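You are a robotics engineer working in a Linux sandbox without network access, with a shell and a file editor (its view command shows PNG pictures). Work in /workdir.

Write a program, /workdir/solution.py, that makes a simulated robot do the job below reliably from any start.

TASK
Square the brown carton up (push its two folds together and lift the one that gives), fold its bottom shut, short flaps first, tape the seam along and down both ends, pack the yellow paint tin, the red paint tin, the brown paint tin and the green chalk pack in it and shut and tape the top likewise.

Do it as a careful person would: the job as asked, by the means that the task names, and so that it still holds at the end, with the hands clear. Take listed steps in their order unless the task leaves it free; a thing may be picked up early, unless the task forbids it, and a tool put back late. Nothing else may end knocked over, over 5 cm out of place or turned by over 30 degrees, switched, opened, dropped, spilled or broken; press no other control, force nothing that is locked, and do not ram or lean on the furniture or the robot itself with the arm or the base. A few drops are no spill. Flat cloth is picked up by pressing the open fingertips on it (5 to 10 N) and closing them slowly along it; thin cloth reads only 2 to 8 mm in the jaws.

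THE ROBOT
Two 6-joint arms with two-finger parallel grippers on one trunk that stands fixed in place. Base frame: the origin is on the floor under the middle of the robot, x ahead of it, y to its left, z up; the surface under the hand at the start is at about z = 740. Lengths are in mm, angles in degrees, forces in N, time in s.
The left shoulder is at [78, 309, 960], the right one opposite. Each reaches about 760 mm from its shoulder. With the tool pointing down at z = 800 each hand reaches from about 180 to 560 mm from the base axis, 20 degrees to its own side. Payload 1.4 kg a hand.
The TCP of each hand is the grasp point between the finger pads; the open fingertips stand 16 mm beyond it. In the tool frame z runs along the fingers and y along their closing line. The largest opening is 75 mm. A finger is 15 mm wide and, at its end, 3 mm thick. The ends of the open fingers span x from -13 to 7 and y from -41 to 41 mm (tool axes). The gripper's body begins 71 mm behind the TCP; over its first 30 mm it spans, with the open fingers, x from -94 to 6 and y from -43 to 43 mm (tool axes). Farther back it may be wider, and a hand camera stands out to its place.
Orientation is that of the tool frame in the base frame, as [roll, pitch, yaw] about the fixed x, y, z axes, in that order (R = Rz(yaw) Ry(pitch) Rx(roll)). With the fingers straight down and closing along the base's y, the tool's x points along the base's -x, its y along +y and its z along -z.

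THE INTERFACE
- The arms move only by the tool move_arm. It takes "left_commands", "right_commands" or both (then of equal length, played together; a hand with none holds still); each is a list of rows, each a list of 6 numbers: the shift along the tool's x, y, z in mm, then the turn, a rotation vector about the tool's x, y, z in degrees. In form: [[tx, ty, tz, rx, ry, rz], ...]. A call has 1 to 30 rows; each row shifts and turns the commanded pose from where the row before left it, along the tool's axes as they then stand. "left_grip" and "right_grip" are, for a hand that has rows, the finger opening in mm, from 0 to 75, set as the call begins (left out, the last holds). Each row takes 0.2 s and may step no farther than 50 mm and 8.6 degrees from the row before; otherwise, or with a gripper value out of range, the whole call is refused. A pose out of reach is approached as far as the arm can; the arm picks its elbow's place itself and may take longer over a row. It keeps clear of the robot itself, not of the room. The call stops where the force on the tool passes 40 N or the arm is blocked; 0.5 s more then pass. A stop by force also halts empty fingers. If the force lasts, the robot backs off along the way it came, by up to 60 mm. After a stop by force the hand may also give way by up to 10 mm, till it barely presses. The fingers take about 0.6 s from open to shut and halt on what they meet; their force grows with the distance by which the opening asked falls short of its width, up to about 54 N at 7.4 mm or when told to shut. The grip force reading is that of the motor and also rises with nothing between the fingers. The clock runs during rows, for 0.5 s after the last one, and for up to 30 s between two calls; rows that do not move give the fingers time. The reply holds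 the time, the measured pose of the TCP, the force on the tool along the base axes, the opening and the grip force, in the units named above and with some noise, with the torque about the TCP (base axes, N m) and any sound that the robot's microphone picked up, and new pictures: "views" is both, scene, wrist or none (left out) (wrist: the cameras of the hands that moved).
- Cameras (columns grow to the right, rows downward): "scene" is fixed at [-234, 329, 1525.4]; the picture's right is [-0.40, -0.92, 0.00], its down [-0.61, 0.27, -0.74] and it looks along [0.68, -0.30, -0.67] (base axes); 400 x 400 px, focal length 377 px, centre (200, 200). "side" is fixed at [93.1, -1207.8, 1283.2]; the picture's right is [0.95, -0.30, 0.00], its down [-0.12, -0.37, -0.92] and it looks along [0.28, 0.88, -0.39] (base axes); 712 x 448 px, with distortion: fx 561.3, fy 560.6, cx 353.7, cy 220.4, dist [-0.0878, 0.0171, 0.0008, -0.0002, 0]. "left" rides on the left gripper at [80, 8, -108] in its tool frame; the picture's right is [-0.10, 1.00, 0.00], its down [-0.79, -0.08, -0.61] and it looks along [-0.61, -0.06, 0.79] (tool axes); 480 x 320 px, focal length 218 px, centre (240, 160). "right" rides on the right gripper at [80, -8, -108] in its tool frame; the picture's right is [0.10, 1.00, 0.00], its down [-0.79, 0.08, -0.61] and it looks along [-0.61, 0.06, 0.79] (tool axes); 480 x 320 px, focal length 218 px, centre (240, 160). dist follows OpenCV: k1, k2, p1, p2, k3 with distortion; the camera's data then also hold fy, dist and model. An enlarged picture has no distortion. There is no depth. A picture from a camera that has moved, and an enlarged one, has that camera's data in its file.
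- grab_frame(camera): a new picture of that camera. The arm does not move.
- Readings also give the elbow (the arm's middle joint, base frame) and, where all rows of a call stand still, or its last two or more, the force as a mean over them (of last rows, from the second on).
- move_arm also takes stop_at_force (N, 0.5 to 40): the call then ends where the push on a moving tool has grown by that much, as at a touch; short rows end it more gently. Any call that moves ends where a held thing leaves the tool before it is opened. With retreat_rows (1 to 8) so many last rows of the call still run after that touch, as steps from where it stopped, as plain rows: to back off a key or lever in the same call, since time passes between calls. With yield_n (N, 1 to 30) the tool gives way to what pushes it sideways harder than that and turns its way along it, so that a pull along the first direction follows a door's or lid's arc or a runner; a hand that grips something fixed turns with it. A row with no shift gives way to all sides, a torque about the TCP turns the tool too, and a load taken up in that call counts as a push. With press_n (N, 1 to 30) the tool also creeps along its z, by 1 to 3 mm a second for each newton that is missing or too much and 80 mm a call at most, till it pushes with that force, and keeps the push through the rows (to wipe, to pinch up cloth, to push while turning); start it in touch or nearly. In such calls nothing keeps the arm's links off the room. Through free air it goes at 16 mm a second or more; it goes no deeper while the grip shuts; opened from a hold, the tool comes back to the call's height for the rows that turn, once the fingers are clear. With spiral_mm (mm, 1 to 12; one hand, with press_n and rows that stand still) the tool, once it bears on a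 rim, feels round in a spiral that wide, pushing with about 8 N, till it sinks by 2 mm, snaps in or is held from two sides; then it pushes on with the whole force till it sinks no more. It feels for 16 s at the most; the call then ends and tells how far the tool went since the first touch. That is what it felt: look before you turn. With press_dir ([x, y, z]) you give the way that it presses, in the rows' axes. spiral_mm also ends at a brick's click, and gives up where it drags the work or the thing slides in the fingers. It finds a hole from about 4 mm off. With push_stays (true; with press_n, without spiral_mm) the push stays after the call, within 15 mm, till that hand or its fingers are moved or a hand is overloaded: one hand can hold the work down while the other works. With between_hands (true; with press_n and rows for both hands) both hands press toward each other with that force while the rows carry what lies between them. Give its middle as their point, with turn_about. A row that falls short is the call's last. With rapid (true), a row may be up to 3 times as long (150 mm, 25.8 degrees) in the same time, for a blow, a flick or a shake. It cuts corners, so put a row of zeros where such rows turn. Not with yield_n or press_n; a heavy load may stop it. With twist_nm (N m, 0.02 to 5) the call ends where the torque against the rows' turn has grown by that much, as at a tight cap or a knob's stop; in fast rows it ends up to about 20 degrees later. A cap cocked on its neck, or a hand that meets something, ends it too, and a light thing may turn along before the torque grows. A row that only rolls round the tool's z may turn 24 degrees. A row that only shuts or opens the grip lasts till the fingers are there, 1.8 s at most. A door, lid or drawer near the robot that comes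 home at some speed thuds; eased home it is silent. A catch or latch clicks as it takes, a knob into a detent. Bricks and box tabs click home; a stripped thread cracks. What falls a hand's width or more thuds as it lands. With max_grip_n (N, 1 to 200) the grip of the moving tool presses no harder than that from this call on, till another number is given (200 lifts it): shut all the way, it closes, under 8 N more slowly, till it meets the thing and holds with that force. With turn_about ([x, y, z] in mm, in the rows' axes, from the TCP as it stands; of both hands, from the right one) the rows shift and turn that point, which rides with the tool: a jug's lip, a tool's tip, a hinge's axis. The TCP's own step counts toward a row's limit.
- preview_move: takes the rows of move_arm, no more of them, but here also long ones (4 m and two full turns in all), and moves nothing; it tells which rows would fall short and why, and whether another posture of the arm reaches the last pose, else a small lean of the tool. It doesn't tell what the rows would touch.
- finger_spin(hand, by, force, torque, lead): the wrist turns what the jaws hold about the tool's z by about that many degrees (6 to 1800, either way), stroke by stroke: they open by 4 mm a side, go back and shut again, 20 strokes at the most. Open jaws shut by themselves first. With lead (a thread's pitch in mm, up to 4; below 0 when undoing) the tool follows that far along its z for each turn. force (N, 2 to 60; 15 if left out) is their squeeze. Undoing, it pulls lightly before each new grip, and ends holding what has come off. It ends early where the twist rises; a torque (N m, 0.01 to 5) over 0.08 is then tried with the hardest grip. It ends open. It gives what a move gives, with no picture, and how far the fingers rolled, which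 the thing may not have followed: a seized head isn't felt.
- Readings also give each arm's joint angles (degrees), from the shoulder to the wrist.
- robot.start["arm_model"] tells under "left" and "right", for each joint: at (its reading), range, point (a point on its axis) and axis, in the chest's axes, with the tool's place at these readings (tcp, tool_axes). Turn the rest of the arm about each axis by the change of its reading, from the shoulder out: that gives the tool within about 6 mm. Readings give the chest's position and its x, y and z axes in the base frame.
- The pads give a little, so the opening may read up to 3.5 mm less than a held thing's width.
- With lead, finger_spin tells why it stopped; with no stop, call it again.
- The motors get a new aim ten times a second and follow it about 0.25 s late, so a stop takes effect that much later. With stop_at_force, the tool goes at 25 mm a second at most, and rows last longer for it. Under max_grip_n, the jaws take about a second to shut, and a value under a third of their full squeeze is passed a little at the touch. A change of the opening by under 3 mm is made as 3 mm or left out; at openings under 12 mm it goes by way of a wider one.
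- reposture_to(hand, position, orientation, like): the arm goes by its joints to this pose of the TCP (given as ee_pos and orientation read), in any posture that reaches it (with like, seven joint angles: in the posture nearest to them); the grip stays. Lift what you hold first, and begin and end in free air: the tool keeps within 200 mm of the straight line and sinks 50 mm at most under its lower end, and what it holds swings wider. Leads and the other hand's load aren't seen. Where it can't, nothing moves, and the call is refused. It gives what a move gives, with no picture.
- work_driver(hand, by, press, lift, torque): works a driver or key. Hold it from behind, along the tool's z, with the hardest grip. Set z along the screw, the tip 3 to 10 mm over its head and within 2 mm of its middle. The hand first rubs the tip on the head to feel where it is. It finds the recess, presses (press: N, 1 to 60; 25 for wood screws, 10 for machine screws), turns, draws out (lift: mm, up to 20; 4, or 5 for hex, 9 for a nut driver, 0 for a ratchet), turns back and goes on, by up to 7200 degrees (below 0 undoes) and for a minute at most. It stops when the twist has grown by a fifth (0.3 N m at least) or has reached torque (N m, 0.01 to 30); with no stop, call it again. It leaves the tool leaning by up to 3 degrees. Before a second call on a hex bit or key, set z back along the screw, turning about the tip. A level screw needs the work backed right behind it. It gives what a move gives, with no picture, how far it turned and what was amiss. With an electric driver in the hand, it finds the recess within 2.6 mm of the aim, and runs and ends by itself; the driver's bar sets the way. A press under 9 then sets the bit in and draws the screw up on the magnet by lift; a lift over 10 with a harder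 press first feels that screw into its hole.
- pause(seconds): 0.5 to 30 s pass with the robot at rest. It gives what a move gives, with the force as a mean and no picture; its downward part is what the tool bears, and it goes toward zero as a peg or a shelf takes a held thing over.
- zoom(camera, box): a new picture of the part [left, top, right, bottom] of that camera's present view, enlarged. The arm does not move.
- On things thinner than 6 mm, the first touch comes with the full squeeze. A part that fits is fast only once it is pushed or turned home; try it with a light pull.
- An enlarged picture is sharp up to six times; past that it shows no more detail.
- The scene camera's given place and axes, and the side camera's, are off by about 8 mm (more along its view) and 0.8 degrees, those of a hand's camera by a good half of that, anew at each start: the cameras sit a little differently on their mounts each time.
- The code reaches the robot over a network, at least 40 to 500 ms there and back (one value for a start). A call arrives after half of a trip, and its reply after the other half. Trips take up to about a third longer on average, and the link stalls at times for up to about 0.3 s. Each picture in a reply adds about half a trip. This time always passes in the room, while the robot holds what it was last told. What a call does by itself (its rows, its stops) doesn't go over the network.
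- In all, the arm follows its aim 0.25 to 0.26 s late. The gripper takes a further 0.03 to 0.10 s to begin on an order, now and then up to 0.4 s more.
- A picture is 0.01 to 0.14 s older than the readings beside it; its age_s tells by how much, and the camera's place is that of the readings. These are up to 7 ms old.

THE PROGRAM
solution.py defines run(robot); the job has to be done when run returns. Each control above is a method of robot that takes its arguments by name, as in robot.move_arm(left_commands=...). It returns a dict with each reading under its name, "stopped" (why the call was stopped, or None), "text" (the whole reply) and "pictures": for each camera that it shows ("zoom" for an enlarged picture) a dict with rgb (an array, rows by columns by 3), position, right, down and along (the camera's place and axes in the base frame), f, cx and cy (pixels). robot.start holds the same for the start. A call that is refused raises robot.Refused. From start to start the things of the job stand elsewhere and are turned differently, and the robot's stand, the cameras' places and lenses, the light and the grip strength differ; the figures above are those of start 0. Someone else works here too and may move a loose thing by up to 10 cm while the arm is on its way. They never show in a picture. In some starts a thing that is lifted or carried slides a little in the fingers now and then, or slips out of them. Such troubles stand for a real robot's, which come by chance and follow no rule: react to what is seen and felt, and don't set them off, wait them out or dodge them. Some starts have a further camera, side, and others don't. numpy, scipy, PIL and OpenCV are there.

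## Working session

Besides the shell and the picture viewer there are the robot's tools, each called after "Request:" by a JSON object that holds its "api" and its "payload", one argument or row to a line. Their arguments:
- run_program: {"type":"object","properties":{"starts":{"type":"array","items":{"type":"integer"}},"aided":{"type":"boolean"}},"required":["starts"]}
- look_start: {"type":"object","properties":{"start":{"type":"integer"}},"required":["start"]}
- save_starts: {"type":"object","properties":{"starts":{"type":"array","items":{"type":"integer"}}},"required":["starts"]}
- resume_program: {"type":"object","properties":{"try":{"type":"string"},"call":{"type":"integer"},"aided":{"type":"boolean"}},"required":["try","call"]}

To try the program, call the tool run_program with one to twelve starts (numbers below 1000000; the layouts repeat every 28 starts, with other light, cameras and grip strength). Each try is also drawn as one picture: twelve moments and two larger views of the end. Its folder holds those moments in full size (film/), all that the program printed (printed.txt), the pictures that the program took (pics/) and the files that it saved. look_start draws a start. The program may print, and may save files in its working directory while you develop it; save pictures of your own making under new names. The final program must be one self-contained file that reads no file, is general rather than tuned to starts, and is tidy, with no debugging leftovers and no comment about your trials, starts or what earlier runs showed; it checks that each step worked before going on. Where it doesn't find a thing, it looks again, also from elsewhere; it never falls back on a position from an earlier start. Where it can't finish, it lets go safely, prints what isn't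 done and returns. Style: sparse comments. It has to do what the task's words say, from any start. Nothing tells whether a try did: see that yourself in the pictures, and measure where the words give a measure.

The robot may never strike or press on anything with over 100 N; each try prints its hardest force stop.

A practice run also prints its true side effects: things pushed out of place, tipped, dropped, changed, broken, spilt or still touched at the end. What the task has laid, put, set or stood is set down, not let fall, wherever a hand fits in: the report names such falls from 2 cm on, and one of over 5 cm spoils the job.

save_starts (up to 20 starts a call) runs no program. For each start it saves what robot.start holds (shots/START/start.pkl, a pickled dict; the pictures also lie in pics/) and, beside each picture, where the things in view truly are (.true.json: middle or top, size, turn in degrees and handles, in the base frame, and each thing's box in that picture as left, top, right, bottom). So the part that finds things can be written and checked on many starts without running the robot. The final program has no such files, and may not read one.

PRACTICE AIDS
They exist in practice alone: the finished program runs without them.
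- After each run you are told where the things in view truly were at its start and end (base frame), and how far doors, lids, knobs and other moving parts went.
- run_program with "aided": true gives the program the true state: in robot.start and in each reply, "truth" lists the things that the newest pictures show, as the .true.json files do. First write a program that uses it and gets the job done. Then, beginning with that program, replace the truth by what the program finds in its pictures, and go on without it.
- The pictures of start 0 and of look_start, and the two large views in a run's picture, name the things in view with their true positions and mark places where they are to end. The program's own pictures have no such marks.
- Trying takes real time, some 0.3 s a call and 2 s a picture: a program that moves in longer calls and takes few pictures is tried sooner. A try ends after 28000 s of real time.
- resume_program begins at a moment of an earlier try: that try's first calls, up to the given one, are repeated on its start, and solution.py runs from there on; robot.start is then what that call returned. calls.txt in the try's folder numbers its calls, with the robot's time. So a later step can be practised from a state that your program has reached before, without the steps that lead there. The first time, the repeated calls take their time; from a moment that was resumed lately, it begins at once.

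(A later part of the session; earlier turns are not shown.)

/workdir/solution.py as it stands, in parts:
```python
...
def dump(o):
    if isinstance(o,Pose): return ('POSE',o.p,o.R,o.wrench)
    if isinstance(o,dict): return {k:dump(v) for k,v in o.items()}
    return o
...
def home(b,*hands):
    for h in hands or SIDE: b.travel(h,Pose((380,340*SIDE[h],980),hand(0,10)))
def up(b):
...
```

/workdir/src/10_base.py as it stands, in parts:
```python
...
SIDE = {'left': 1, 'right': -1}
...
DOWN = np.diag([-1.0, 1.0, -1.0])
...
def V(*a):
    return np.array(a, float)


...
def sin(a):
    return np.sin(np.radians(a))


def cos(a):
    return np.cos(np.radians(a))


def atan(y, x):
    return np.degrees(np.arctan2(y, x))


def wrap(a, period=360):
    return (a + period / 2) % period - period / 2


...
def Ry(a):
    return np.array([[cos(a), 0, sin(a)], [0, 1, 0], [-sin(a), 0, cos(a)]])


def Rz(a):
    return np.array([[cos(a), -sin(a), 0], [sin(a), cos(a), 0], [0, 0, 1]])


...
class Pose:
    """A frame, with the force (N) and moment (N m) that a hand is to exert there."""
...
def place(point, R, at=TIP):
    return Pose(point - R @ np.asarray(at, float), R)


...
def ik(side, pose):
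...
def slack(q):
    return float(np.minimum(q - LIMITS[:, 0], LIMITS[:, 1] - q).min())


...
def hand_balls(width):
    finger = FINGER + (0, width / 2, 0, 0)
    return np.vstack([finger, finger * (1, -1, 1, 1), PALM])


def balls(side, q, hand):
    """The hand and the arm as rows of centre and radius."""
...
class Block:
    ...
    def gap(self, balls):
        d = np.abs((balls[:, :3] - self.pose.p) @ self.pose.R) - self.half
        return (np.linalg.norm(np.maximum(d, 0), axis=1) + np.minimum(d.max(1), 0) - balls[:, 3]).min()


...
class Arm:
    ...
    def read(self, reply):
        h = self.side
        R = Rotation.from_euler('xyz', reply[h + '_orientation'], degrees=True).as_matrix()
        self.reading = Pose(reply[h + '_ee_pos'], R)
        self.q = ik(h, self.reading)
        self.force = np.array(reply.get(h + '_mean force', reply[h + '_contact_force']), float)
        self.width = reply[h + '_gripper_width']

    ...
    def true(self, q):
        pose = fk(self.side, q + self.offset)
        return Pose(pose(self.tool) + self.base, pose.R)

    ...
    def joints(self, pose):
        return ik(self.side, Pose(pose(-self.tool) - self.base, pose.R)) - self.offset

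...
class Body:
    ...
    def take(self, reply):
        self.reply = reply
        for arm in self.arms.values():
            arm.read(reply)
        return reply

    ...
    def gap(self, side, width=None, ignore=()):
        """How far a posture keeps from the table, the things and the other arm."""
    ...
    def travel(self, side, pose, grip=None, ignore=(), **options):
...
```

```bash
cd /workdir && cat > dev/j1.py <<'EOF'
import pickle
def hand(heading,tilt): return Rz(heading)@Ry(-tilt)@DOWN
def run(robot):
    b=Body(robot); robot.n=0; log=[]
    b.blocks['things']=Block(Pose((500,0,740)),400,700,70); b.blocks['far']=Block(Pose((760,0,740)),200,700,200); b.blocks['plat']=Block(Pose((20,0,860)),150,420,35)
    T={}
    def shot(h,tag):
        r=b.take(robot.grab_frame(camera=h)); log.append((tag,h,{k:v for k,v in r.items() if k!='text'}))
        T.update({t['name'].replace('brown carton ',''):t for t in r.get('truth',[])})
    rest=lambda h: Pose((300,400*SIDE[h],1040),hand(0,5))
    for h in SIDE: b.travel(h,rest(h),75)
    shot('scene','scene')
    for h,s in SIDE.items():
        for p in (Pose((290,330*s,1040),hand(0,-5)),Pose((400,250*s,1120),hand(0,28)),Pose((330,120*s,1060),hand(-15*s,8))):
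            b.travel(h,p,rest=1); shot(h,'survey')
        b.travel(h,rest(h))
    k=T['back wall']; yaw=wrap(atan(k['axis'][1],k['axis'][0])+90); C=Pose(V(*k['centre'][:2],740)-140*Rz(yaw)[:,0],Rz(yaw))
    rng=np.random.default_rng(1)
    for h,s in SIDE.items():
        arm=b.arms[h]; gap=b.gap(h); Q=[]
        while len(Q)<250:
            R=hand(rng.uniform(-100,100),rng.uniform(-20,60))@Rz(rng.uniform(-110,110)); sight=R@V(-sin(17),0,cos(17))
            if sight[2]>-0.5: continue
            cam=C(70+rng.uniform(-60,60),rng.uniform(-40,40),0)-sight*rng.uniform(230,430); q=arm.joints(place(cam,R,(80,8*s,-108)))
            if slack(q)>8 and gap(q)>30: Q.append(q)
        Q=np.array(Q); got=[arm.joints(rest(h))]
        for _ in range(12): got.append(Q[np.min([np.linalg.norm(Q-g,axis=1) for g in got],axis=0).argmax()])
        got=got[1:]
        while got:
            q=got.pop(int(np.argmin([np.abs(g-arm.q).max() for g in got])))
            b.travel(h,arm.true(q),rest=1); shot(h,'cal')
        b.travel(h,rest(h))
    shot('scene','scene')
    pickle.dump((log,T,(C.p,yaw)),open('log.pkl','wb'))
EOF
cat src/10_base.py dev/j1.py > solution.py && python3 -c "
exec(open('solution.py').read())
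for h,s in SIDE.items():
    for p in (Pose((300,400*s,1040),hand(0,5)),Pose((290,330*s,1040),hand(0,-5)),Pose((400,250*s,1120),hand(0,28)),Pose((330,120*s,1060),hand(-15*s,8))): print(ik(h,p).round(),slack(ik(h,p)))
for t in (35,45,50,55,60):
    print(t,max(r for r in range(500,760) if slack(ik('left',place(V(60+r,300,765),hand(0,t),V(-3,0,10))))>1), (balls('left',ik('left',place(V(660,300,765),hand(0,t),V(-3,0,10))),hand_balls(50))@V(0,0,1,-1)).min()-740)
"
```

```text
[-20.   4.  87.  85.  88. -20.] 2.746113893389847
[-6.  6. 85. 93. 91. -6.] -5.396930654478112
[ 9.  8. 65. 80. 94.  8.] 8.047505306748192
[33. 17. 65. 90. 92. 17.] -2.0893550264761984
[-20.   4.  87.  85.  88. -20.] 2.746113893389847
[-6.  6. 85. 93. 91. -6.] -5.396930654478112
[ 9.  8. 65. 80. 94.  8.] 8.047505306748192
[33. 17. 65. 90. 92. 17.] -2.0893550264761984
35 633 16.463353719908696
45 672 16.174485631427046
50 690 15.764390367521855
55 705 2.4023197010042168
60 719 -10.939974507053421
```

```bash
cd /workdir && python3 - <<'EOF'
s=open('dev/j1.py').read()
s=s.replace("Pose((290,330*s,1040),hand(0,-5)),Pose((400,250*s,1120),hand(0,28)),Pose((330,120*s,1060),hand(-15*s,8))","Pose((350,440*s,1080),hand(20*s,18)@Rz(-70*s)),Pose((400,280*s,1120),hand(0,28)),Pose((350,240*s,1080),hand(-10*s,18)@Rz(80*s))").replace("hand(0,5))","hand(0,10))")
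open('dev/j1.py','w').write(s)
EOF
cat src/10_base.py dev/j1.py > solution.py && python3 -c "
exec(open('solution.py').read())
for h,s in SIDE.items():
    for p in (Pose((300,400*s,1040),hand(0,10)),Pose((350,440*s,1080),hand(20*s,18)@Rz(-70*s)),Pose((400,280*s,1120),hand(0,28)),Pose((350,240*s,1080),hand(-10*s,18)@Rz(80*s))): print(ik(h,p).round(),slack(ik(h,p)),p(80,8*s,-108).round(),(p.R@V(-sin(17),0,cos(17))).round(2))
"
```

```text
[-21.  -1.  91.  81.  86. -21.] 7.211255473735619 [ 202.  408. 1132.] [ 0.45  0.   -0.89]
[-35.   3.  80.  80.  86.  56.] 8.355242829717128 [ 312.  349. 1172.] [ 0.27  0.39 -0.88]
[ 4.  7. 66. 79. 92.  3.] 8.501819004900156 [ 279.  288. 1178.] [ 0.71  0.   -0.71]
[ 22.  -5.  88.  79.  94. -69.] 9.010089741145634 [ 325.  326. 1181.] [ 0.29 -0.34 -0.89]
[-21.  -1.  91.  81.  86. -21.] 7.211255473735619 [ 202. -408. 1132.] [ 0.45  0.   -0.89]
[-35.   3.  80.  80.  86.  56.] 8.355242829717128 [ 312. -349. 1172.] [ 0.27 -0.39 -0.88]
[ 4.  7. 66. 79. 92.  3.] 8.501819004900156 [ 279. -288. 1178.] [ 0.71  0.   -0.71]
[ 22.  -5.  88.  79.  94. -69.] 9.010089741145634 [ 325. -326. 1181.] [ 0.29  0.34 -0.89]
```

Request:
{"api": "run_program", "payload": {
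  "starts": [0,1,3,7,13,15,17,20,21,22,25,27],
  "aided": true
}}

```text
start 0: the program crashed; ended at 3 s after 3 calls; force stops 0; side effects: none; picture: runs/086_start0/film.png
truly, at the start (base frame, mm): yellow paint tin middle [368.0, 18.0, 759.0], turned 62.0 degrees; brown carton inside top [350.0, -192.0, 813.0], turned -110.0 degrees; red paint tin middle [369.0, 192.0, 759.0], turned 145.0 degrees; brown paint tin middle [469.0, 87.0, 759.0], turned 75.0 degrees; green chalk pack middle [279.0, 107.0, 753.0], turned -117.0 degrees; brown carton back wall middle [343.0, -339.0, 751.0], turned to 178.0 degrees (shut 90.0, open 0.0); brown carton back bottom flap middle [262.0, -309.0, 751.0], turned to 0.0 degrees (shut 90.0, open 0.0); brown carton left wall middle [402.0, -180.0, 748.0], turned to 2.0 degrees (shut 90.0, open 0.0); brown carton front bottom flap middle [311.0, -178.0, 742.0], turned to 0.0 degrees (shut 90.0, open 0.0); brown carton left bottom flap middle [325.0, -151.0, 748.0], turned to 0.0 degrees (shut 90.0, open 0.0); brown carton right wall middle [332.0, -367.0, 744.0], turned to 2.0 degrees (shut 90.0, open 0.0); brown carton right bottom flap middle [255.0, -338.0, 744.0], turned to -0.0 degrees (shut 90.0, open 0.0); brown carton back top flap middle [423.0, -369.0, 751.0], turned to 0.0 degrees (shut 90.0, open 0.0); brown carton front top flap middle [472.0, -238.0, 742.0], turned to 0.0 degrees (shut 90.0, open 0.0); brown carton left top flap middle [479.0, -209.0, 748.0], turned to 0.0 degrees (shut 90.0, open 0.0); brown carton right top flap middle [409.0, -396.0, 744.0], turned to -0.0 degrees (shut 90.0, open 0.0)
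truly, at the end (base frame, mm): yellow paint tin middle [368.0, 18.0, 759.0], turned 62.0 degrees; brown carton inside top [350.0, -192.0, 813.0], turned -110.0 degrees; red paint tin middle [369.0, 192.0, 759.0], turned 145.0 degrees; brown paint tin middle [469.0, 87.0, 759.0], turned 75.0 degrees; green chalk pack middle [279.0, 107.0, 753.0], turned -117.0 degrees; brown carton right wall middle [332.0, -367.0, 744.0], turned to 2.0 degrees (shut 90.0, open 0.0); brown carton back wall middle [343.0, -339.0, 751.0], turned to 178.0 degrees (shut 90.0, open 0.0); brown carton right bottom flap middle [255.0, -338.0, 744.0], turned to -0.0 degrees (shut 90.0, open 0.0); brown carton back bottom flap middle [262.0, -309.0, 751.0], turned to 0.0 degrees (shut 90.0, open 0.0); brown carton right top flap middle [409.0, -396.0, 744.0], turned to -0.0 degrees (shut 90.0, open 0.0); brown carton back top flap middle [423.0, -369.0, 751.0], turned to 0.0 degrees (shut 90.0, open 0.0); brown carton front bottom flap middle [311.0, -178.0, 742.0], turned to 0.0 degrees (shut 90.0, open 0.0); red tape gun middle [455.0, -594.0, 769.0], turned -11.0 degrees; brown carton left wall middle [402.0, -180.0, 748.0], turned to 2.0 degrees (shut 90.0, open 0.0); brown carton front top flap middle [472.0, -238.0, 742.0], turned to 0.0 degrees (shut 90.0, open 0.0); brown carton left bottom flap middle [325.0, -151.0, 748.0], turned to 0.0 degrees (shut 90.0, open 0.0)
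truly, parts that move: brown carton back wall turns from 90 (shut) to 0 (open) degrees: 178 at the start, 178 to 178 on the way, 178 at the end; brown carton back bottom flap turns from 90 (shut) to 0 (open) degrees: 0 at the start, 0 to 0 on the way, 0 at the end; brown carton left wall turns from 90 (shut) to 0 (open) degrees: 2 at the start, 2 to 2 on the way, 2 at the end; brown carton front bottom flap turns from 90 (shut) to 0 (open) degrees: 0 at the start, 0 to 0 on the way, 0 at the end; brown carton left bottom flap turns from 90 (shut) to 0 (open) degrees: 0 at the start, 0 to 0 on the way, 0 at the end; brown carton right wall turns from 90 (shut) to 0 (open) degrees: 2 at the start, 2 to 2 on the way, 2 at the end; brown carton right bottom flap turns from 90 (shut) to 0 (open) degrees: -0 at the start, -0 to -0 on the way, -0 at the end; brown carton back top flap turns from 90 (shut) to 0 (open) degrees: 0 at the start, 0 to 0 on the way, 0 at the end
Traceback (most recent call last):
  File "solution.py", line 371, in run
    shot('scene','scene')
    ~~~~^^^^^^^^^^^^^^^^^
  File "solution.py", line 367, in shot
    r=b.take(robot.grab_frame(camera=h)); log.append((tag,h,{k:v for k,v in r.items() if k!='text'}))
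  File "solution.py", line 280, in take
    arm.read(reply)
    ~~~~~~~~^^^^^^^
  File "solution.py", line 222, in read
    R = Rotation.from_euler('xyz', reply[h + '_orientation'], degrees=True).as_matrix()
                                   ~~~~~^^^^^^^^^^^^^^^^^^^^
KeyError: 'left_orientation'

start 1: the program crashed; ended at 3 s after 3 calls; force stops 0; side effects: none; picture: runs/086_start1/film.png
truly, at the start (base frame, mm): brown carton middle [385.0, -263.0, 742.0], turned -16.0 degrees; yellow paint tin middle [330.0, 47.0, 759.0], turned -167.0 degrees; brown carton inside top [373.0, -306.0, 813.0], turned -16.0 degrees; red paint tin middle [389.0, -61.0, 759.0], turned 134.0 degrees; brown paint tin middle [468.0, 123.0, 759.0], turned 118.0 degrees; green chalk pack middle [378.0, 167.0, 753.0], turned 123.0 degrees; brown carton left wall middle [356.0, -255.0, 748.0], turned to 2.0 degrees (shut 90.0, open 0.0); brown carton left top flap middle [380.0, -175.0, 748.0], turned to 0.0 degrees (shut 90.0, open 0.0); brown carton front top flap middle [410.0, -180.0, 742.0], turned to 0.0 degrees (shut 90.0, open 0.0); brown carton left bottom flap middle [333.0, -334.0, 748.0], turned to 0.0 degrees (shut 90.0, open 0.0); brown carton front bottom flap middle [361.0, -346.0, 742.0], turned to 0.0 degrees (shut 90.0, open 0.0); brown carton back wall middle [519.0, -303.0, 751.0], turned to 178.0 degrees (shut 90.0, open 0.0); brown carton back top flap middle [544.0, -220.0, 751.0], turned to 0.0 degrees (shut 90.0, open 0.0); brown carton back bottom flap middle [495.0, -385.0, 751.0], turned to 0.0 degrees (shut 90.0, open 0.0); brown carton right bottom flap middle [525.0, -390.0, 744.0], turned to -0.0 degrees (shut 90.0, open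 0.0); red tape gun middle [479.0, -561.0, 769.0], turned -12.0 degrees
truly, at the end (base frame, mm): brown carton middle [385.0, -263.0, 742.0], turned -16.0 degrees; yellow paint tin middle [330.0, 47.0, 759.0], turned -167.0 degrees; brown carton inside top [373.0, -306.0, 813.0], turned -16.0 degrees; red paint tin middle [389.0, -61.0, 759.0], turned 134.0 degrees; brown paint tin middle [468.0, 123.0, 759.0], turned 118.0 degrees; green chalk pack middle [378.0, 167.0, 753.0], turned 123.0 degrees; brown carton left bottom flap middle [333.0, -334.0, 748.0], turned to 0.0 degrees (shut 90.0, open 0.0); brown carton front bottom flap middle [361.0, -346.0, 742.0], turned to 0.0 degrees (shut 90.0, open 0.0); brown carton left wall middle [356.0, -255.0, 748.0], turned to 2.0 degrees (shut 90.0, open 0.0); brown carton back bottom flap middle [495.0, -385.0, 751.0], turned to 0.0 degrees (shut 90.0, open 0.0); brown carton right bottom flap middle [525.0, -390.0, 744.0], turned to -0.0 degrees (shut 90.0, open 0.0); brown carton left top flap middle [380.0, -175.0, 748.0], turned to 0.0 degrees (shut 90.0, open 0.0); brown carton back wall middle [519.0, -303.0, 751.0], turned to 178.0 degrees (shut 90.0, open 0.0); red tape gun middle [479.0, -561.0, 769.0], turned -12.0 degrees; brown carton front top flap middle [410.0, -180.0, 742.0], turned to 0.0 degrees (shut 90.0, open 0.0); brown carton back top flap middle [544.0, -220.0, 751.0], turned to 0.0 degrees (shut 90.0, open 0.0)
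truly, parts that move: brown carton left wall turns from 90 (shut) to 0 (open) degrees: 2 at the start, 2 to 2 on the way, 2 at the end; brown carton left top flap turns from 90 (shut) to 0 (open) degrees: 0 at the start, 0 to 0 on the way, 0 at the end; brown carton front top flap turns from 90 (shut) to 0 (open) degrees: 0 at the start, 0 to 0 on the way, 0 at the end; brown carton left bottom flap turns from 90 (shut) to 0 (open) degrees: 0 at the start, 0 to 0 on the way, 0 at the end; brown carton front bottom flap turns from 90 (shut) to 0 (open) degrees: 0 at the start, 0 to 0 on the way, 0 at the end; brown carton back wall turns from 90 (shut) to 0 (open) degrees: 178 at the start, 178 to 178 on the way, 178 at the end; brown carton back top flap turns from 90 (shut) to 0 (open) degrees: 0 at the start, 0 to 0 on the way, 0 at the end; brown carton back bottom flap turns from 90 (shut) to 0 (open) degrees: 0 at the start, 0 to 0 on the way, 0 at the end
Traceback (most recent call last):
  File "solution.py", line 371, in run
    shot('scene','scene')
    ~~~~^^^^^^^^^^^^^^^^^
  File "solution.py", line 367, in shot
    r=b.take(robot.grab_frame(camera=h)); log.append((tag,h,{k:v for k,v in r.items() if k!='text'}))
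  File "solution.py", line 280, in take
    arm.read(reply)
    ~~~~~~~~^^^^^^^
  File "solution.py", line 222, in read
    R = Rotation.from_euler('xyz', reply[h + '_orientation'], degrees=True).as_matrix()
                                   ~~~~~^^^^^^^^^^^^^^^^^^^^
KeyError: 'left_orientation'

start 3: the program crashed; ended at 5 s after 3 calls; force stops 0; side effects: none; picture: runs/086_start3/film.png
truly, at the start (base frame, mm): brown carton middle [495.0, -48.0, 742.0], turned -97.0 degrees; yellow paint tin middle [517.0, 207.0, 759.0], turned -108.0 degrees; brown carton inside top [451.0, -43.0, 813.0], turned -97.0 degrees; red paint tin middle [504.0, 114.0, 759.0], turned 166.0 degrees; brown paint tin middle [593.0, 173.0, 759.0], turned -179.0 degrees; green chalk pack middle [582.0, 327.0, 753.0], turned -18.0 degrees; brown carton back bottom flap middle [393.0, -177.0, 751.0], turned to 0.0 degrees (shut 90.0, open 0.0); brown carton front bottom flap middle [409.0, -38.0, 742.0], turned to 0.0 degrees (shut 90.0, open 0.0); brown carton right bottom flap middle [394.0, -208.0, 744.0], turned to -0.0 degrees (shut 90.0, open 0.0); brown carton left bottom flap middle [416.0, -9.0, 748.0], turned to 0.0 degrees (shut 90.0, open 0.0); brown carton back wall middle [479.0, -187.0, 751.0], turned to 178.0 degrees (shut 90.0, open 0.0); brown carton right wall middle [475.0, -217.0, 744.0], turned to 2.0 degrees (shut 90.0, open 0.0); brown carton left wall middle [498.0, -18.0, 748.0], turned to 2.0 degrees (shut 90.0, open 0.0); brown carton back top flap middle [565.0, -197.0, 751.0], turned to 0.0 degrees (shut 90.0, open 0.0); brown carton right top flap middle [557.0, -227.0, 744.0], turned to -0.0 degrees (shut 90.0, open 0.0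); brown carton front top flap middle [581.0, -58.0, 742.0], turned to 0.0 degrees (shut 90.0, open 0.0)
truly, at the end (base frame, mm): brown carton middle [495.0, -48.0, 742.0], turned -97.0 degrees; yellow paint tin middle [517.0, 207.0, 759.0], turned -108.0 degrees; brown carton inside top [451.0, -43.0, 813.0], turned -97.0 degrees; red paint tin middle [504.0, 114.0, 759.0], turned 166.0 degrees; brown paint tin middle [593.0, 173.0, 759.0], turned -179.0 degrees; green chalk pack middle [582.0, 327.0, 753.0], turned -18.0 degrees; brown carton right bottom flap middle [394.0, -208.0, 744.0], turned to -0.0 degrees (shut 90.0, open 0.0); brown carton back bottom flap middle [393.0, -177.0, 751.0], turned to 0.0 degrees (shut 90.0, open 0.0); brown carton right wall middle [475.0, -217.0, 744.0], turned to 2.0 degrees (shut 90.0, open 0.0); brown carton back wall middle [479.0, -187.0, 751.0], turned to 178.0 degrees (shut 90.0, open 0.0); brown carton right top flap middle [557.0, -227.0, 744.0], turned to -0.0 degrees (shut 90.0, open 0.0); brown carton back top flap middle [565.0, -197.0, 751.0], turned to 0.0 degrees (shut 90.0, open 0.0)
truly, parts that move: brown carton back bottom flap turns from 90 (shut) to 0 (open) degrees: 0 at the start, 0 to 0 on the way, 0 at the end; brown carton front bottom flap turns from 90 (shut) to 0 (open) degrees: 0 at the start, 0 to 0 on the way, 0 at the end; brown carton right bottom flap turns from 90 (shut) to 0 (open) degrees: -0 at the start, -0 to -0 on the way, -0 at the end; brown carton left bottom flap turns from 90 (shut) to 0 (open) degrees: 0 at the start, 0 to 0 on the way, 0 at the end; brown carton back wall turns from 90 (shut) to 0 (open) degrees: 178 at the start, 178 to 178 on the way, 178 at the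 end; brown carton right wall turns from 90 (shut) to 0 (open) degrees: 2 at the start, 2 to 2 on the way, 2 at the end; brown carton left wall turns from 90 (shut) to 0 (open) degrees: 2 at the start, 2 to 2 on the way, 2 at the end; brown carton back top flap turns from 90 (shut) to 0 (open) degrees: 0 at the start, 0 to 0 on the way, 0 at the end
Traceback (most recent call last):
  File "solution.py", line 371, in run
    shot('scene','scene')
    ~~~~^^^^^^^^^^^^^^^^^
  File "solution.py", line 367, in shot
    r=b.take(robot.grab_frame(camera=h)); log.append((tag,h,{k:v for k,v in r.items() if k!='text'}))
  File "solution.py", line 280, in take
    arm.read(reply)
    ~~~~~~~~^^^^^^^
  File "solution.py", line 222, in read
    R = Rotation.from_euler('xyz', reply[h + '_orientation'], degrees=True).as_matrix()
                                   ~~~~~^^^^^^^^^^^^^^^^^^^^
KeyError: 'left_orientation'

start 7: the program crashed; ended at 3 s after 3 calls; force stops 0; side effects: none; picture: runs/086_start7/film.png
truly, at the start (base frame, mm): brown carton middle [297.0, -180.0, 742.0], turned -63.0 degrees; yellow paint tin middle [468.0, -109.0, 759.0], turned 124.0 degrees; brown carton inside top [257.0, -200.0, 813.0], turned -63.0 degrees; red paint tin middle [393.0, 74.0, 759.0], turned -12.0 degrees; brown paint tin middle [487.0, -19.0, 759.0], turned 145.0 degrees; green chalk pack middle [314.0, 137.0, 753.0], turned 75.0 degrees; brown carton back wall middle [360.0, -305.0, 751.0], turned to 178.0 degrees (shut 90.0, open 0.0); brown carton left wall middle [284.0, -153.0, 748.0], turned to 2.0 degrees (shut 90.0, open 0.0); brown carton back top flap middle [437.0, -266.0, 751.0], turned to 0.0 degrees (shut 90.0, open 0.0); brown carton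 front top flap middle [374.0, -141.0, 742.0], turned to 0.0 degrees (shut 90.0, open 0.0); brown carton left top flap middle [357.0, -116.0, 748.0], turned to 0.0 degrees (shut 90.0, open 0.0); brown carton back bottom flap middle [282.0, -343.0, 751.0], turned to 0.0 degrees (shut 90.0, open 0.0); brown carton front bottom flap middle [220.0, -218.0, 742.0], turned to 0.0 degrees (shut 90.0, open 0.0); brown carton left bottom flap middle [210.0, -190.0, 748.0], turned to 0.0 degrees (shut 90.0, open 0.0); brown carton right wall middle [373.0, -332.0, 744.0], turned to 2.0 degrees (shut 90.0, open 0.0); brown carton right top flap middle [447.0, -295.0, 744.0], turned to -0.0 degrees (shut 90.0, open 0.0)
truly, at the end (base frame, mm): brown carton middle [297.0, -180.0, 742.0], turned -63.0 degrees; yellow paint tin middle [468.0, -109.0, 759.0], turned 124.0 degrees; brown carton inside top [257.0, -200.0, 813.0], turned -63.0 degrees; red paint tin middle [393.0, 74.0, 759.0], turned -12.0 degrees; brown paint tin middle [487.0, -19.0, 759.0], turned 145.0 degrees; green chalk pack middle [314.0, 137.0, 753.0], turned 75.0 degrees; brown carton back bottom flap middle [282.0, -343.0, 751.0], turned to 0.0 degrees (shut 90.0, open 0.0); brown carton right bottom flap middle [299.0, -369.0, 744.0], turned to -0.0 degrees (shut 90.0, open 0.0); brown carton back wall middle [360.0, -305.0, 751.0], turned to 178.0 degrees (shut 90.0, open 0.0); brown carton right wall middle [373.0, -332.0, 744.0], turned to 2.0 degrees (shut 90.0, open 0.0); brown carton right top flap middle [447.0, -295.0, 744.0], turned to -0.0 degrees (shut 90.0, open 0.0); brown carton back top flap middle [437.0, -266.0, 751.0], turned to 0.0 degrees (shut 90.0, open 0.0); red tape gun middle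 [451.0, -550.0, 769.0], turned 3.0 degrees; brown carton front bottom flap middle [220.0, -218.0, 742.0], turned to 0.0 degrees (shut 90.0, open 0.0); brown carton left bottom flap middle [210.0, -190.0, 748.0], turned to 0.0 degrees (shut 90.0, open 0.0); brown carton left wall middle [284.0, -153.0, 748.0], turned to 2.0 degrees (shut 90.0, open 0.0)
truly, parts that move: brown carton back wall turns from 90 (shut) to 0 (open) degrees: 178 at the start, 178 to 178 on the way, 178 at the end; brown carton left wall turns from 90 (shut) to 0 (open) degrees: 2 at the start, 2 to 2 on the way, 2 at the end; brown carton back top flap turns from 90 (shut) to 0 (open) degrees: 0 at the start, 0 to 0 on the way, 0 at the end; brown carton front top flap turns from 90 (shut) to 0 (open) degrees: 0 at the start, 0 to 0 on the way, 0 at the end; brown carton left top flap turns from 90 (shut) to 0 (open) degrees: 0 at the start, 0 to 0 on the way, 0 at the end; brown carton back bottom flap turns from 90 (shut) to 0 (open) degrees: 0 at the start, 0 to 0 on the way, 0 at the end; brown carton front bottom flap turns from 90 (shut) to 0 (open) degrees: 0 at the start, 0 to 0 on the way, 0 at the end; brown carton left bottom flap turns from 90 (shut) to 0 (open) degrees: 0 at the start, 0 to 0 on the way, 0 at the end
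Traceback (most recent call last):
  File "solution.py", line 371, in run
    shot('scene','scene')
    ~~~~^^^^^^^^^^^^^^^^^
  File "solution.py", line 367, in shot
    r=b.take(robot.grab_frame(camera=h)); log.append((tag,h,{k:v for k,v in r.items() if k!='text'}))
  File "solution.py", line 280, in take
    arm.read(reply)
    ~~~~~~~~^^^^^^^
  File "solution.py", line 222, in read
    R = Rotation.from_euler('xyz', reply[h + '_orientation'], degrees=True).as_matrix()
                                   ~~~~~^^^^^^^^^^^^^^^^^^^^
KeyError: 'left_orientation'

start 13: the program crashed; ended at 4 s after 3 calls; force stops 0; side effects: none; picture: runs/086_start13/film.png
truly, at the start (base frame, mm): brown carton middle [403.0, -201.0, 742.0], turned -97.0 degrees; yellow paint tin middle [542.0, 79.0, 759.0], turned 51.0 degrees; brown carton inside top [359.0, -196.0, 813.0], turned -97.0 degrees; red paint tin middle [265.0, 135.0, 759.0], turned 76.0 degrees; brown paint tin middle [444.0, 207.0, 759.0], turned 149.0 degrees; green chalk pack middle [273.0, -32.0, 753.0], turned -69.0 degrees; brown carton left wall middle [407.0, -172.0, 748.0], turned to 2.0 degrees (shut 90.0, open 0.0); brown carton left bottom flap middle [325.0, -162.0, 748.0], turned to 0.0 degrees (shut 90.0, open 0.0); brown carton front bottom flap middle [318.0, -192.0, 742.0], turned to 0.0 degrees (shut 90.0, open 0.0); brown carton back wall middle [388.0, -340.0, 751.0], turned to 178.0 degrees (shut 90.0, open 0.0); brown carton back bottom flap middle [302.0, -331.0, 751.0], turned to 0.0 degrees (shut 90.0, open 0.0); brown carton left top flap middle [489.0, -181.0, 748.0], turned to 0.0 degrees (shut 90.0, open 0.0); brown carton front top flap middle [489.0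, -211.0, 742.0], turned to 0.0 degrees (shut 90.0, open 0.0); brown carton right wall middle [384.0, -371.0, 744.0], turned to 2.0 degrees (shut 90.0, open 0.0); brown carton right bottom flap middle [302.0, -361.0, 744.0], turned to -0.0 degrees (shut 90.0, open 0.0); brown carton back top flap middle [473.0, -350.0, 751.0], turned to 0.0 degrees (shut 90.0, open 0.0)
truly, at the end (base frame, mm): brown carton middle [403.0, -201.0, 742.0], turned -97.0 degrees; yellow paint tin middle [542.0, 79.0, 759.0], turned 51.0 degrees; brown carton inside top [359.0, -196.0, 813.0], turned -97.0 degrees; red paint tin middle [265.0, 135.0, 759.0], turned 76.0 degrees; brown paint tin middle [444.0, 207.0, 759.0], turned 149.0 degrees; green chalk pack middle [273.0, -32.0, 753.0], turned -69.0 degrees; brown carton back bottom flap middle [302.0, -331.0, 751.0], turned to 0.0 degrees (shut 90.0, open 0.0); brown carton right bottom flap middle [302.0, -361.0, 744.0], turned to -0.0 degrees (shut 90.0, open 0.0); brown carton back wall middle [388.0, -340.0, 751.0], turned to 178.0 degrees (shut 90.0, open 0.0); brown carton right wall middle [384.0, -371.0, 744.0], turned to 2.0 degrees (shut 90.0, open 0.0); red tape gun middle [404.0, -556.0, 769.0], turned 10.0 degrees; brown carton back top flap middle [473.0, -350.0, 751.0], turned to 0.0 degrees (shut 90.0, open 0.0); brown carton front bottom flap middle [318.0, -192.0, 742.0], turned to 0.0 degrees (shut 90.0, open 0.0); brown carton left bottom flap middle [325.0, -162.0, 748.0], turned to 0.0 degrees (shut 90.0, open 0.0); brown carton left wall middle [407.0, -172.0, 748.0], turned to 2.0 degrees (shut 90.0, open 0.0); brown carton front top flap middle [489.0, -211.0, 742.0], turned to 0.0 degrees (shut 90.0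, open 0.0)
truly, parts that move: brown carton left wall turns from 90 (shut) to 0 (open) degrees: 2 at the start, 2 to 2 on the way, 2 at the end; brown carton left bottom flap turns from 90 (shut) to 0 (open) degrees: 0 at the start, 0 to 0 on the way, 0 at the end; brown carton front bottom flap turns from 90 (shut) to 0 (open) degrees: 0 at the start, 0 to 0 on the way, 0 at the end; brown carton back wall turns from 90 (shut) to 0 (open) degrees: 178 at the start, 178 to 178 on the way, 178 at the end; brown carton back bottom flap turns from 90 (shut) to 0 (open) degrees: 0 at the start, 0 to 0 on the way, 0 at the end; brown carton left top flap turns from 90 (shut) to 0 (open) degrees: 0 at the start, 0 to 0 on the way, 0 at the end; brown carton front top flap turns from 90 (shut) to 0 (open) degrees: 0 at the start, 0 to 0 on the way, 0 at the end; brown carton right wall turns from 90 (shut) to 0 (open) degrees: 2 at the start, 2 to 2 on the way, 2 at the end
Traceback (most recent call last):
  File "solution.py", line 371, in run
    shot('scene','scene')
    ~~~~^^^^^^^^^^^^^^^^^
  File "solution.py", line 367, in shot
    r=b.take(robot.grab_frame(camera=h)); log.append((tag,h,{k:v for k,v in r.items() if k!='text'}))
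  File "solution.py", line 280, in take
    arm.read(reply)
    ~~~~~~~~^^^^^^^
  File "solution.py", line 222, in read
    R = Rotation.from_euler('xyz', reply[h + '_orientation'], degrees=True).as_matrix()
                                   ~~~~~^^^^^^^^^^^^^^^^^^^^
KeyError: 'left_orientation'

start 15: the program crashed; ended at 4 s after 3 calls; force stops 0; side effects: none; picture: runs/086_start15/film.png
truly, at the start (base frame, mm): brown carton middle [522.0, -98.0, 742.0], turned -106.0 degrees; yellow paint tin middle [654.0, 166.0, 759.0], turned -15.0 degrees; brown carton inside top [479.0, -86.0, 813.0], turned -106.0 degrees; red paint tin middle [504.0, 137.0, 759.0], turned 4.0 degrees; brown paint tin middle [751.0, 244.0, 759.0], turned -104.0 degrees; green chalk pack middle [408.0, 116.0, 753.0], turned 134.0 degrees; brown carton back bottom flap middle [400.0, -209.0, 751.0], turned to 0.0 degrees (shut 90.0, open 0.0); brown carton front bottom flap middle [439.0, -74.0, 742.0], turned to 0.0 degrees (shut 90.0, open 0.0); brown carton right bottom flap middle [396.0, -239.0, 744.0], turned to -0.0 degrees (shut 90.0, open 0.0); brown carton left bottom flap middle [451.0, -47.0, 748.0], turned to 0.0 degrees (shut 90.0, open 0.0); brown carton back wall middle [483.0, -233.0, 751.0], turned to 178.0 degrees (shut 90.0, open 0.0); brown carton right wall middle [475.0, -262.0, 744.0], turned to 2.0 degrees (shut 90.0, open 0.0); brown carton left wall middle [530.0, -69.0, 748.0], turned to 2.0 degrees (shut 90.0, open 0.0); brown carton back top flap middle [566.0, -257.0, 751.0], turned to 0.0 degrees (shut 90.0, open 0.0); brown carton right top flap middle [554.0, -285.0, 744.0], turned to -0.0 degrees (shut 90.0, open 0.0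); brown carton front top flap middle [605.0, -122.0, 742.0], turned to 0.0 degrees (shut 90.0, open 0.0)
truly, at the end (base frame, mm): brown carton middle [522.0, -98.0, 742.0], turned -106.0 degrees; yellow paint tin middle [654.0, 166.0, 759.0], turned -15.0 degrees; brown carton inside top [479.0, -86.0, 813.0], turned -106.0 degrees; red paint tin middle [504.0, 137.0, 759.0], turned 4.0 degrees; brown paint tin middle [751.0, 244.0, 759.0], turned -104.0 degrees; green chalk pack middle [408.0, 116.0, 753.0], turned 134.0 degrees; brown carton right bottom flap middle [396.0, -239.0, 744.0], turned to -0.0 degrees (shut 90.0, open 0.0); brown carton back bottom flap middle [400.0, -209.0, 751.0], turned to 0.0 degrees (shut 90.0, open 0.0); brown carton right wall middle [475.0, -262.0, 744.0], turned to 2.0 degrees (shut 90.0, open 0.0); brown carton back wall middle [483.0, -233.0, 751.0], turned to 178.0 degrees (shut 90.0, open 0.0); brown carton right top flap middle [554.0, -285.0, 744.0], turned to -0.0 degrees (shut 90.0, open 0.0); red tape gun middle [570.0, -493.0, 769.0], turned 1.0 degrees; brown carton back top flap middle [566.0, -257.0, 751.0], turned to 0.0 degrees (shut 90.0, open 0.0)
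truly, parts that move: brown carton back bottom flap turns from 90 (shut) to 0 (open) degrees: 0 at the start, 0 to 0 on the way, 0 at the end; brown carton front bottom flap turns from 90 (shut) to 0 (open) degrees: 0 at the start, 0 to 0 on the way, 0 at the end; brown carton right bottom flap turns from 90 (shut) to 0 (open) degrees: -0 at the start, -0 to -0 on the way, -0 at the end; brown carton left bottom flap turns from 90 (shut) to 0 (open) degrees: 0 at the start, 0 to 0 on the way, 0 at the end; brown carton back wall turns from 90 (shut) to 0 (open) degrees: 178 at the start, 178 to 178 on the way, 178 at the end; brown carton right wall turns from 90 (shut) to 0 (open) degrees: 2 at the start, 2 to 2 on the way, 2 at the end; brown carton left wall turns from 90 (shut) to 0 (open) degrees: 2 at the start, 2 to 2 on the way, 2 at the end; brown carton back top flap turns from 90 (shut) to 0 (open) degrees: 0 at the start, 0 to 0 on the way, 0 at the end
Traceback (most recent call last):
  File "solution.py", line 371, in run
    shot('scene','scene')
    ~~~~^^^^^^^^^^^^^^^^^
  File "solution.py", line 367, in shot
    r=b.take(robot.grab_frame(camera=h)); log.append((tag,h,{k:v for k,v in r.items() if k!='text'}))
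  File "solution.py", line 280, in take
    arm.read(reply)
    ~~~~~~~~^^^^^^^
  File "solution.py", line 222, in read
    R = Rotation.from_euler('xyz', reply[h + '_orientation'], degrees=True).as_matrix()
                                   ~~~~~^^^^^^^^^^^^^^^^^^^^
KeyError: 'left_orientation'

start 17: the program crashed; ended at 5 s after 3 calls; force stops 0; side effects: none; picture: runs/086_start17/film.png
truly, at the start (base frame, mm): brown carton middle [299.0, -123.0, 742.0], turned -78.0 degrees; yellow paint tin middle [255.0, 219.0, 759.0], turned -130.0 degrees; brown carton inside top [255.0, -132.0, 813.0], turned -78.0 degrees; red paint tin middle [466.0, 113.0, 759.0], turned -176.0 degrees; brown paint tin middle [476.0, 261.0, 759.0], turned 17.0 degrees; green chalk pack middle [320.0, 54.0, 753.0], turned -169.0 degrees; brown carton left wall middle [293.0, -93.0, 748.0], turned to 2.0 degrees (shut 90.0, open 0.0); brown carton left top flap middle [373.0, -76.0, 748.0], turned to 0.0 degrees (shut 90.0, open 0.0); brown carton front top flap middle [383.0, -105.0, 742.0], turned to 0.0 degrees (shut 90.0, open 0.0); brown carton left bottom flap middle [212.0, -111.0, 748.0], turned to 0.0 degrees (shut 90.0, open 0.0); brown carton front bottom flap middle [214.0, -141.0, 742.0], turned to 0.0 degrees (shut 90.0, open 0.0); brown carton back wall middle [328.0, -260.0, 751.0], turned to 178.0 degrees (shut 90.0, open 0.0); brown carton back top flap middle [412.0, -242.0, 751.0], turned to 0.0 degrees (shut 90.0, open 0.0); brown carton back bottom flap middle [244.0, -278.0, 751.0], turned to 0.0 degrees (shut 90.0, open 0.0); carton leaflet middle [733.0, -201.0, 873.0], turned -96.0 degrees
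truly, at the end (base frame, mm): brown carton middle [299.0, -123.0, 742.0], turned -78.0 degrees; yellow paint tin middle [255.0, 219.0, 759.0], turned -130.0 degrees; brown carton inside top [255.0, -132.0, 813.0], turned -78.0 degrees; red paint tin middle [466.0, 113.0, 759.0], turned -176.0 degrees; brown paint tin middle [476.0, 261.0, 759.0], turned 17.0 degrees; green chalk pack middle [320.0, 54.0, 753.0], turned -169.0 degrees; red tape gun middle [403.0, -524.0, 769.0], turned 22.0 degrees; brown carton back bottom flap middle [244.0, -278.0, 751.0], turned to 0.0 degrees (shut 90.0, open 0.0); brown carton back wall middle [328.0, -260.0, 751.0], turned to 178.0 degrees (shut 90.0, open 0.0); brown carton back top flap middle [412.0, -242.0, 751.0], turned to 0.0 degrees (shut 90.0, open 0.0); brown carton front bottom flap middle [214.0, -141.0, 742.0], turned to 0.0 degrees (shut 90.0, open 0.0); brown carton left bottom flap middle [212.0, -111.0, 748.0], turned to 0.0 degrees (shut 90.0, open 0.0); brown carton left wall middle [293.0, -93.0, 748.0], turned to 2.0 degrees (shut 90.0, open 0.0); brown carton front top flap middle [383.0, -105.0, 742.0], turned to 0.0 degrees (shut 90.0, open 0.0); brown carton left top flap middle [373.0, -76.0, 748.0], turned to 0.0 degrees (shut 90.0, open 0.0)
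truly, parts that move: brown carton left wall turns from 90 (shut) to 0 (open) degrees: 2 at the start, 2 to 2 on the way, 2 at the end; brown carton left top flap turns from 90 (shut) to 0 (open) degrees: 0 at the start, 0 to 0 on the way, 0 at the end; brown carton front top flap turns from 90 (shut) to 0 (open) degrees: 0 at the start, 0 to 0 on the way, 0 at the end; brown carton left bottom flap turns from 90 (shut) to 0 (open) degrees: 0 at the start, 0 to 0 on the way, 0 at the end; brown carton front bottom flap turns from 90 (shut) to 0 (open) degrees: 0 at the start, 0 to 0 on the way, 0 at the end; brown carton back wall turns from 90 (shut) to 0 (open) degrees: 178 at the start, 178 to 178 on the way, 178 at the end; brown carton back top flap turns from 90 (shut) to 0 (open) degrees: 0 at the start, 0 to 0 on the way, 0 at the end; brown carton back bottom flap turns from 90 (shut) to 0 (open) degrees: 0 at the start, 0 to 0 on the way, 0 at the end
Traceback (most recent call last):
  File "solution.py", line 371, in run
    shot('scene','scene')
    ~~~~^^^^^^^^^^^^^^^^^
  File "solution.py", line 367, in shot
    r=b.take(robot.grab_frame(camera=h)); log.append((tag,h,{k:v for k,v in r.items() if k!='text'}))
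  File "solution.py", line 280, in take
    arm.read(reply)
    ~~~~~~~~^^^^^^^
  File "solution.py", line 222, in read
    R = Rotation.from_euler('xyz', reply[h + '_orientation'], degrees=True).as_matrix()
                                   ~~~~~^^^^^^^^^^^^^^^^^^^^
KeyError: 'left_orientation'

start 20: the program crashed; ended at 4 s after 3 calls; force stops 0; side effects: none; picture: runs/086_start20/film.png
truly, at the start (base frame, mm): brown carton middle [429.0, -110.0, 742.0], turned 10.0 degrees; yellow paint tin middle [593.0, 124.0, 759.0], turned -49.0 degrees; brown carton inside top [436.0, -154.0, 813.0], turned 10.0 degrees; red paint tin middle [365.0, 180.0, 759.0], turned -156.0 degrees; brown paint tin middle [584.0, 248.0, 759.0], turned -100.0 degrees; green chalk pack middle [308.0, 79.0, 753.0], turned -107.0 degrees; brown carton left wall middle [399.0, -115.0, 748.0], turned to 2.0 degrees (shut 90.0, open 0.0); brown carton left bottom flap middle [413.0, -196.0, 748.0], turned to 0.0 degrees (shut 90.0, open 0.0); brown carton left top flap middle [386.0, -34.0, 748.0], turned to 0.0 degrees (shut 90.0, open 0.0); brown carton front bottom flap middle [443.0, -195.0, 742.0], turned to 0.0 degrees (shut 90.0, open 0.0); brown carton front top flap middle [415.0, -25.0, 742.0], turned to 0.0 degrees (shut 90.0, open 0.0); brown carton back wall middle [567.0, -87.0, 751.0], turned to 178.0 degrees (shut 90.0, open 0.0); brown carton back bottom flap middle [581.0, -172.0, 751.0], turned to 0.0 degrees (shut 90.0, open 0.0); brown carton back top flap middle [553.0, -2.0, 751.0], turned to 0.0 degrees (shut 90.0, open 0.0); brown carton right bottom flap middle [610.0, -163.0, 744.0], turned to -0.0 degrees (shut 90.0, open 0.0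); brown carton right top flap middle [583.0, 0.0, 744.0], turned to -0.0 degrees (shut 90.0, open 0.0)
truly, at the end (base frame, mm): brown carton middle [429.0, -110.0, 742.0], turned 10.0 degrees; yellow paint tin middle [593.0, 124.0, 759.0], turned -49.0 degrees; brown carton inside top [436.0, -154.0, 813.0], turned 10.0 degrees; red paint tin middle [365.0, 180.0, 759.0], turned -156.0 degrees; brown paint tin middle [584.0, 248.0, 759.0], turned -100.0 degrees; green chalk pack middle [308.0, 79.0, 753.0], turned -107.0 degrees; red tape gun middle [432.0, -538.0, 769.0], turned 20.0 degrees; brown carton left bottom flap middle [413.0, -196.0, 748.0], turned to 0.0 degrees (shut 90.0, open 0.0); brown carton front bottom flap middle [443.0, -195.0, 742.0], turned to 0.0 degrees (shut 90.0, open 0.0); brown carton left wall middle [399.0, -115.0, 748.0], turned to 2.0 degrees (shut 90.0, open 0.0)
truly, parts that move: brown carton left wall turns from 90 (shut) to 0 (open) degrees: 2 at the start, 2 to 2 on the way, 2 at the end; brown carton left bottom flap turns from 90 (shut) to 0 (open) degrees: 0 at the start, 0 to 0 on the way, 0 at the end; brown carton left top flap turns from 90 (shut) to 0 (open) degrees: 0 at the start, 0 to 0 on the way, 0 at the end; brown carton front bottom flap turns from 90 (shut) to 0 (open) degrees: 0 at the start, 0 to 0 on the way, 0 at the end; brown carton front top flap turns from 90 (shut) to 0 (open) degrees: 0 at the start, 0 to 0 on the way, 0 at the end; brown carton back wall turns from 90 (shut) to 0 (open) degrees: 178 at the start, 178 to 178 on the way, 178 at the end; brown carton back bottom flap turns from 90 (shut) to 0 (open) degrees: 0 at the start, 0 to 0 on the way, 0 at the end; brown carton back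 top flap turns from 90 (shut) to 0 (open) degrees: 0 at the start, 0 to 0 on the way, 0 at the end
Traceback (most recent call last):
  File "solution.py", line 371, in run
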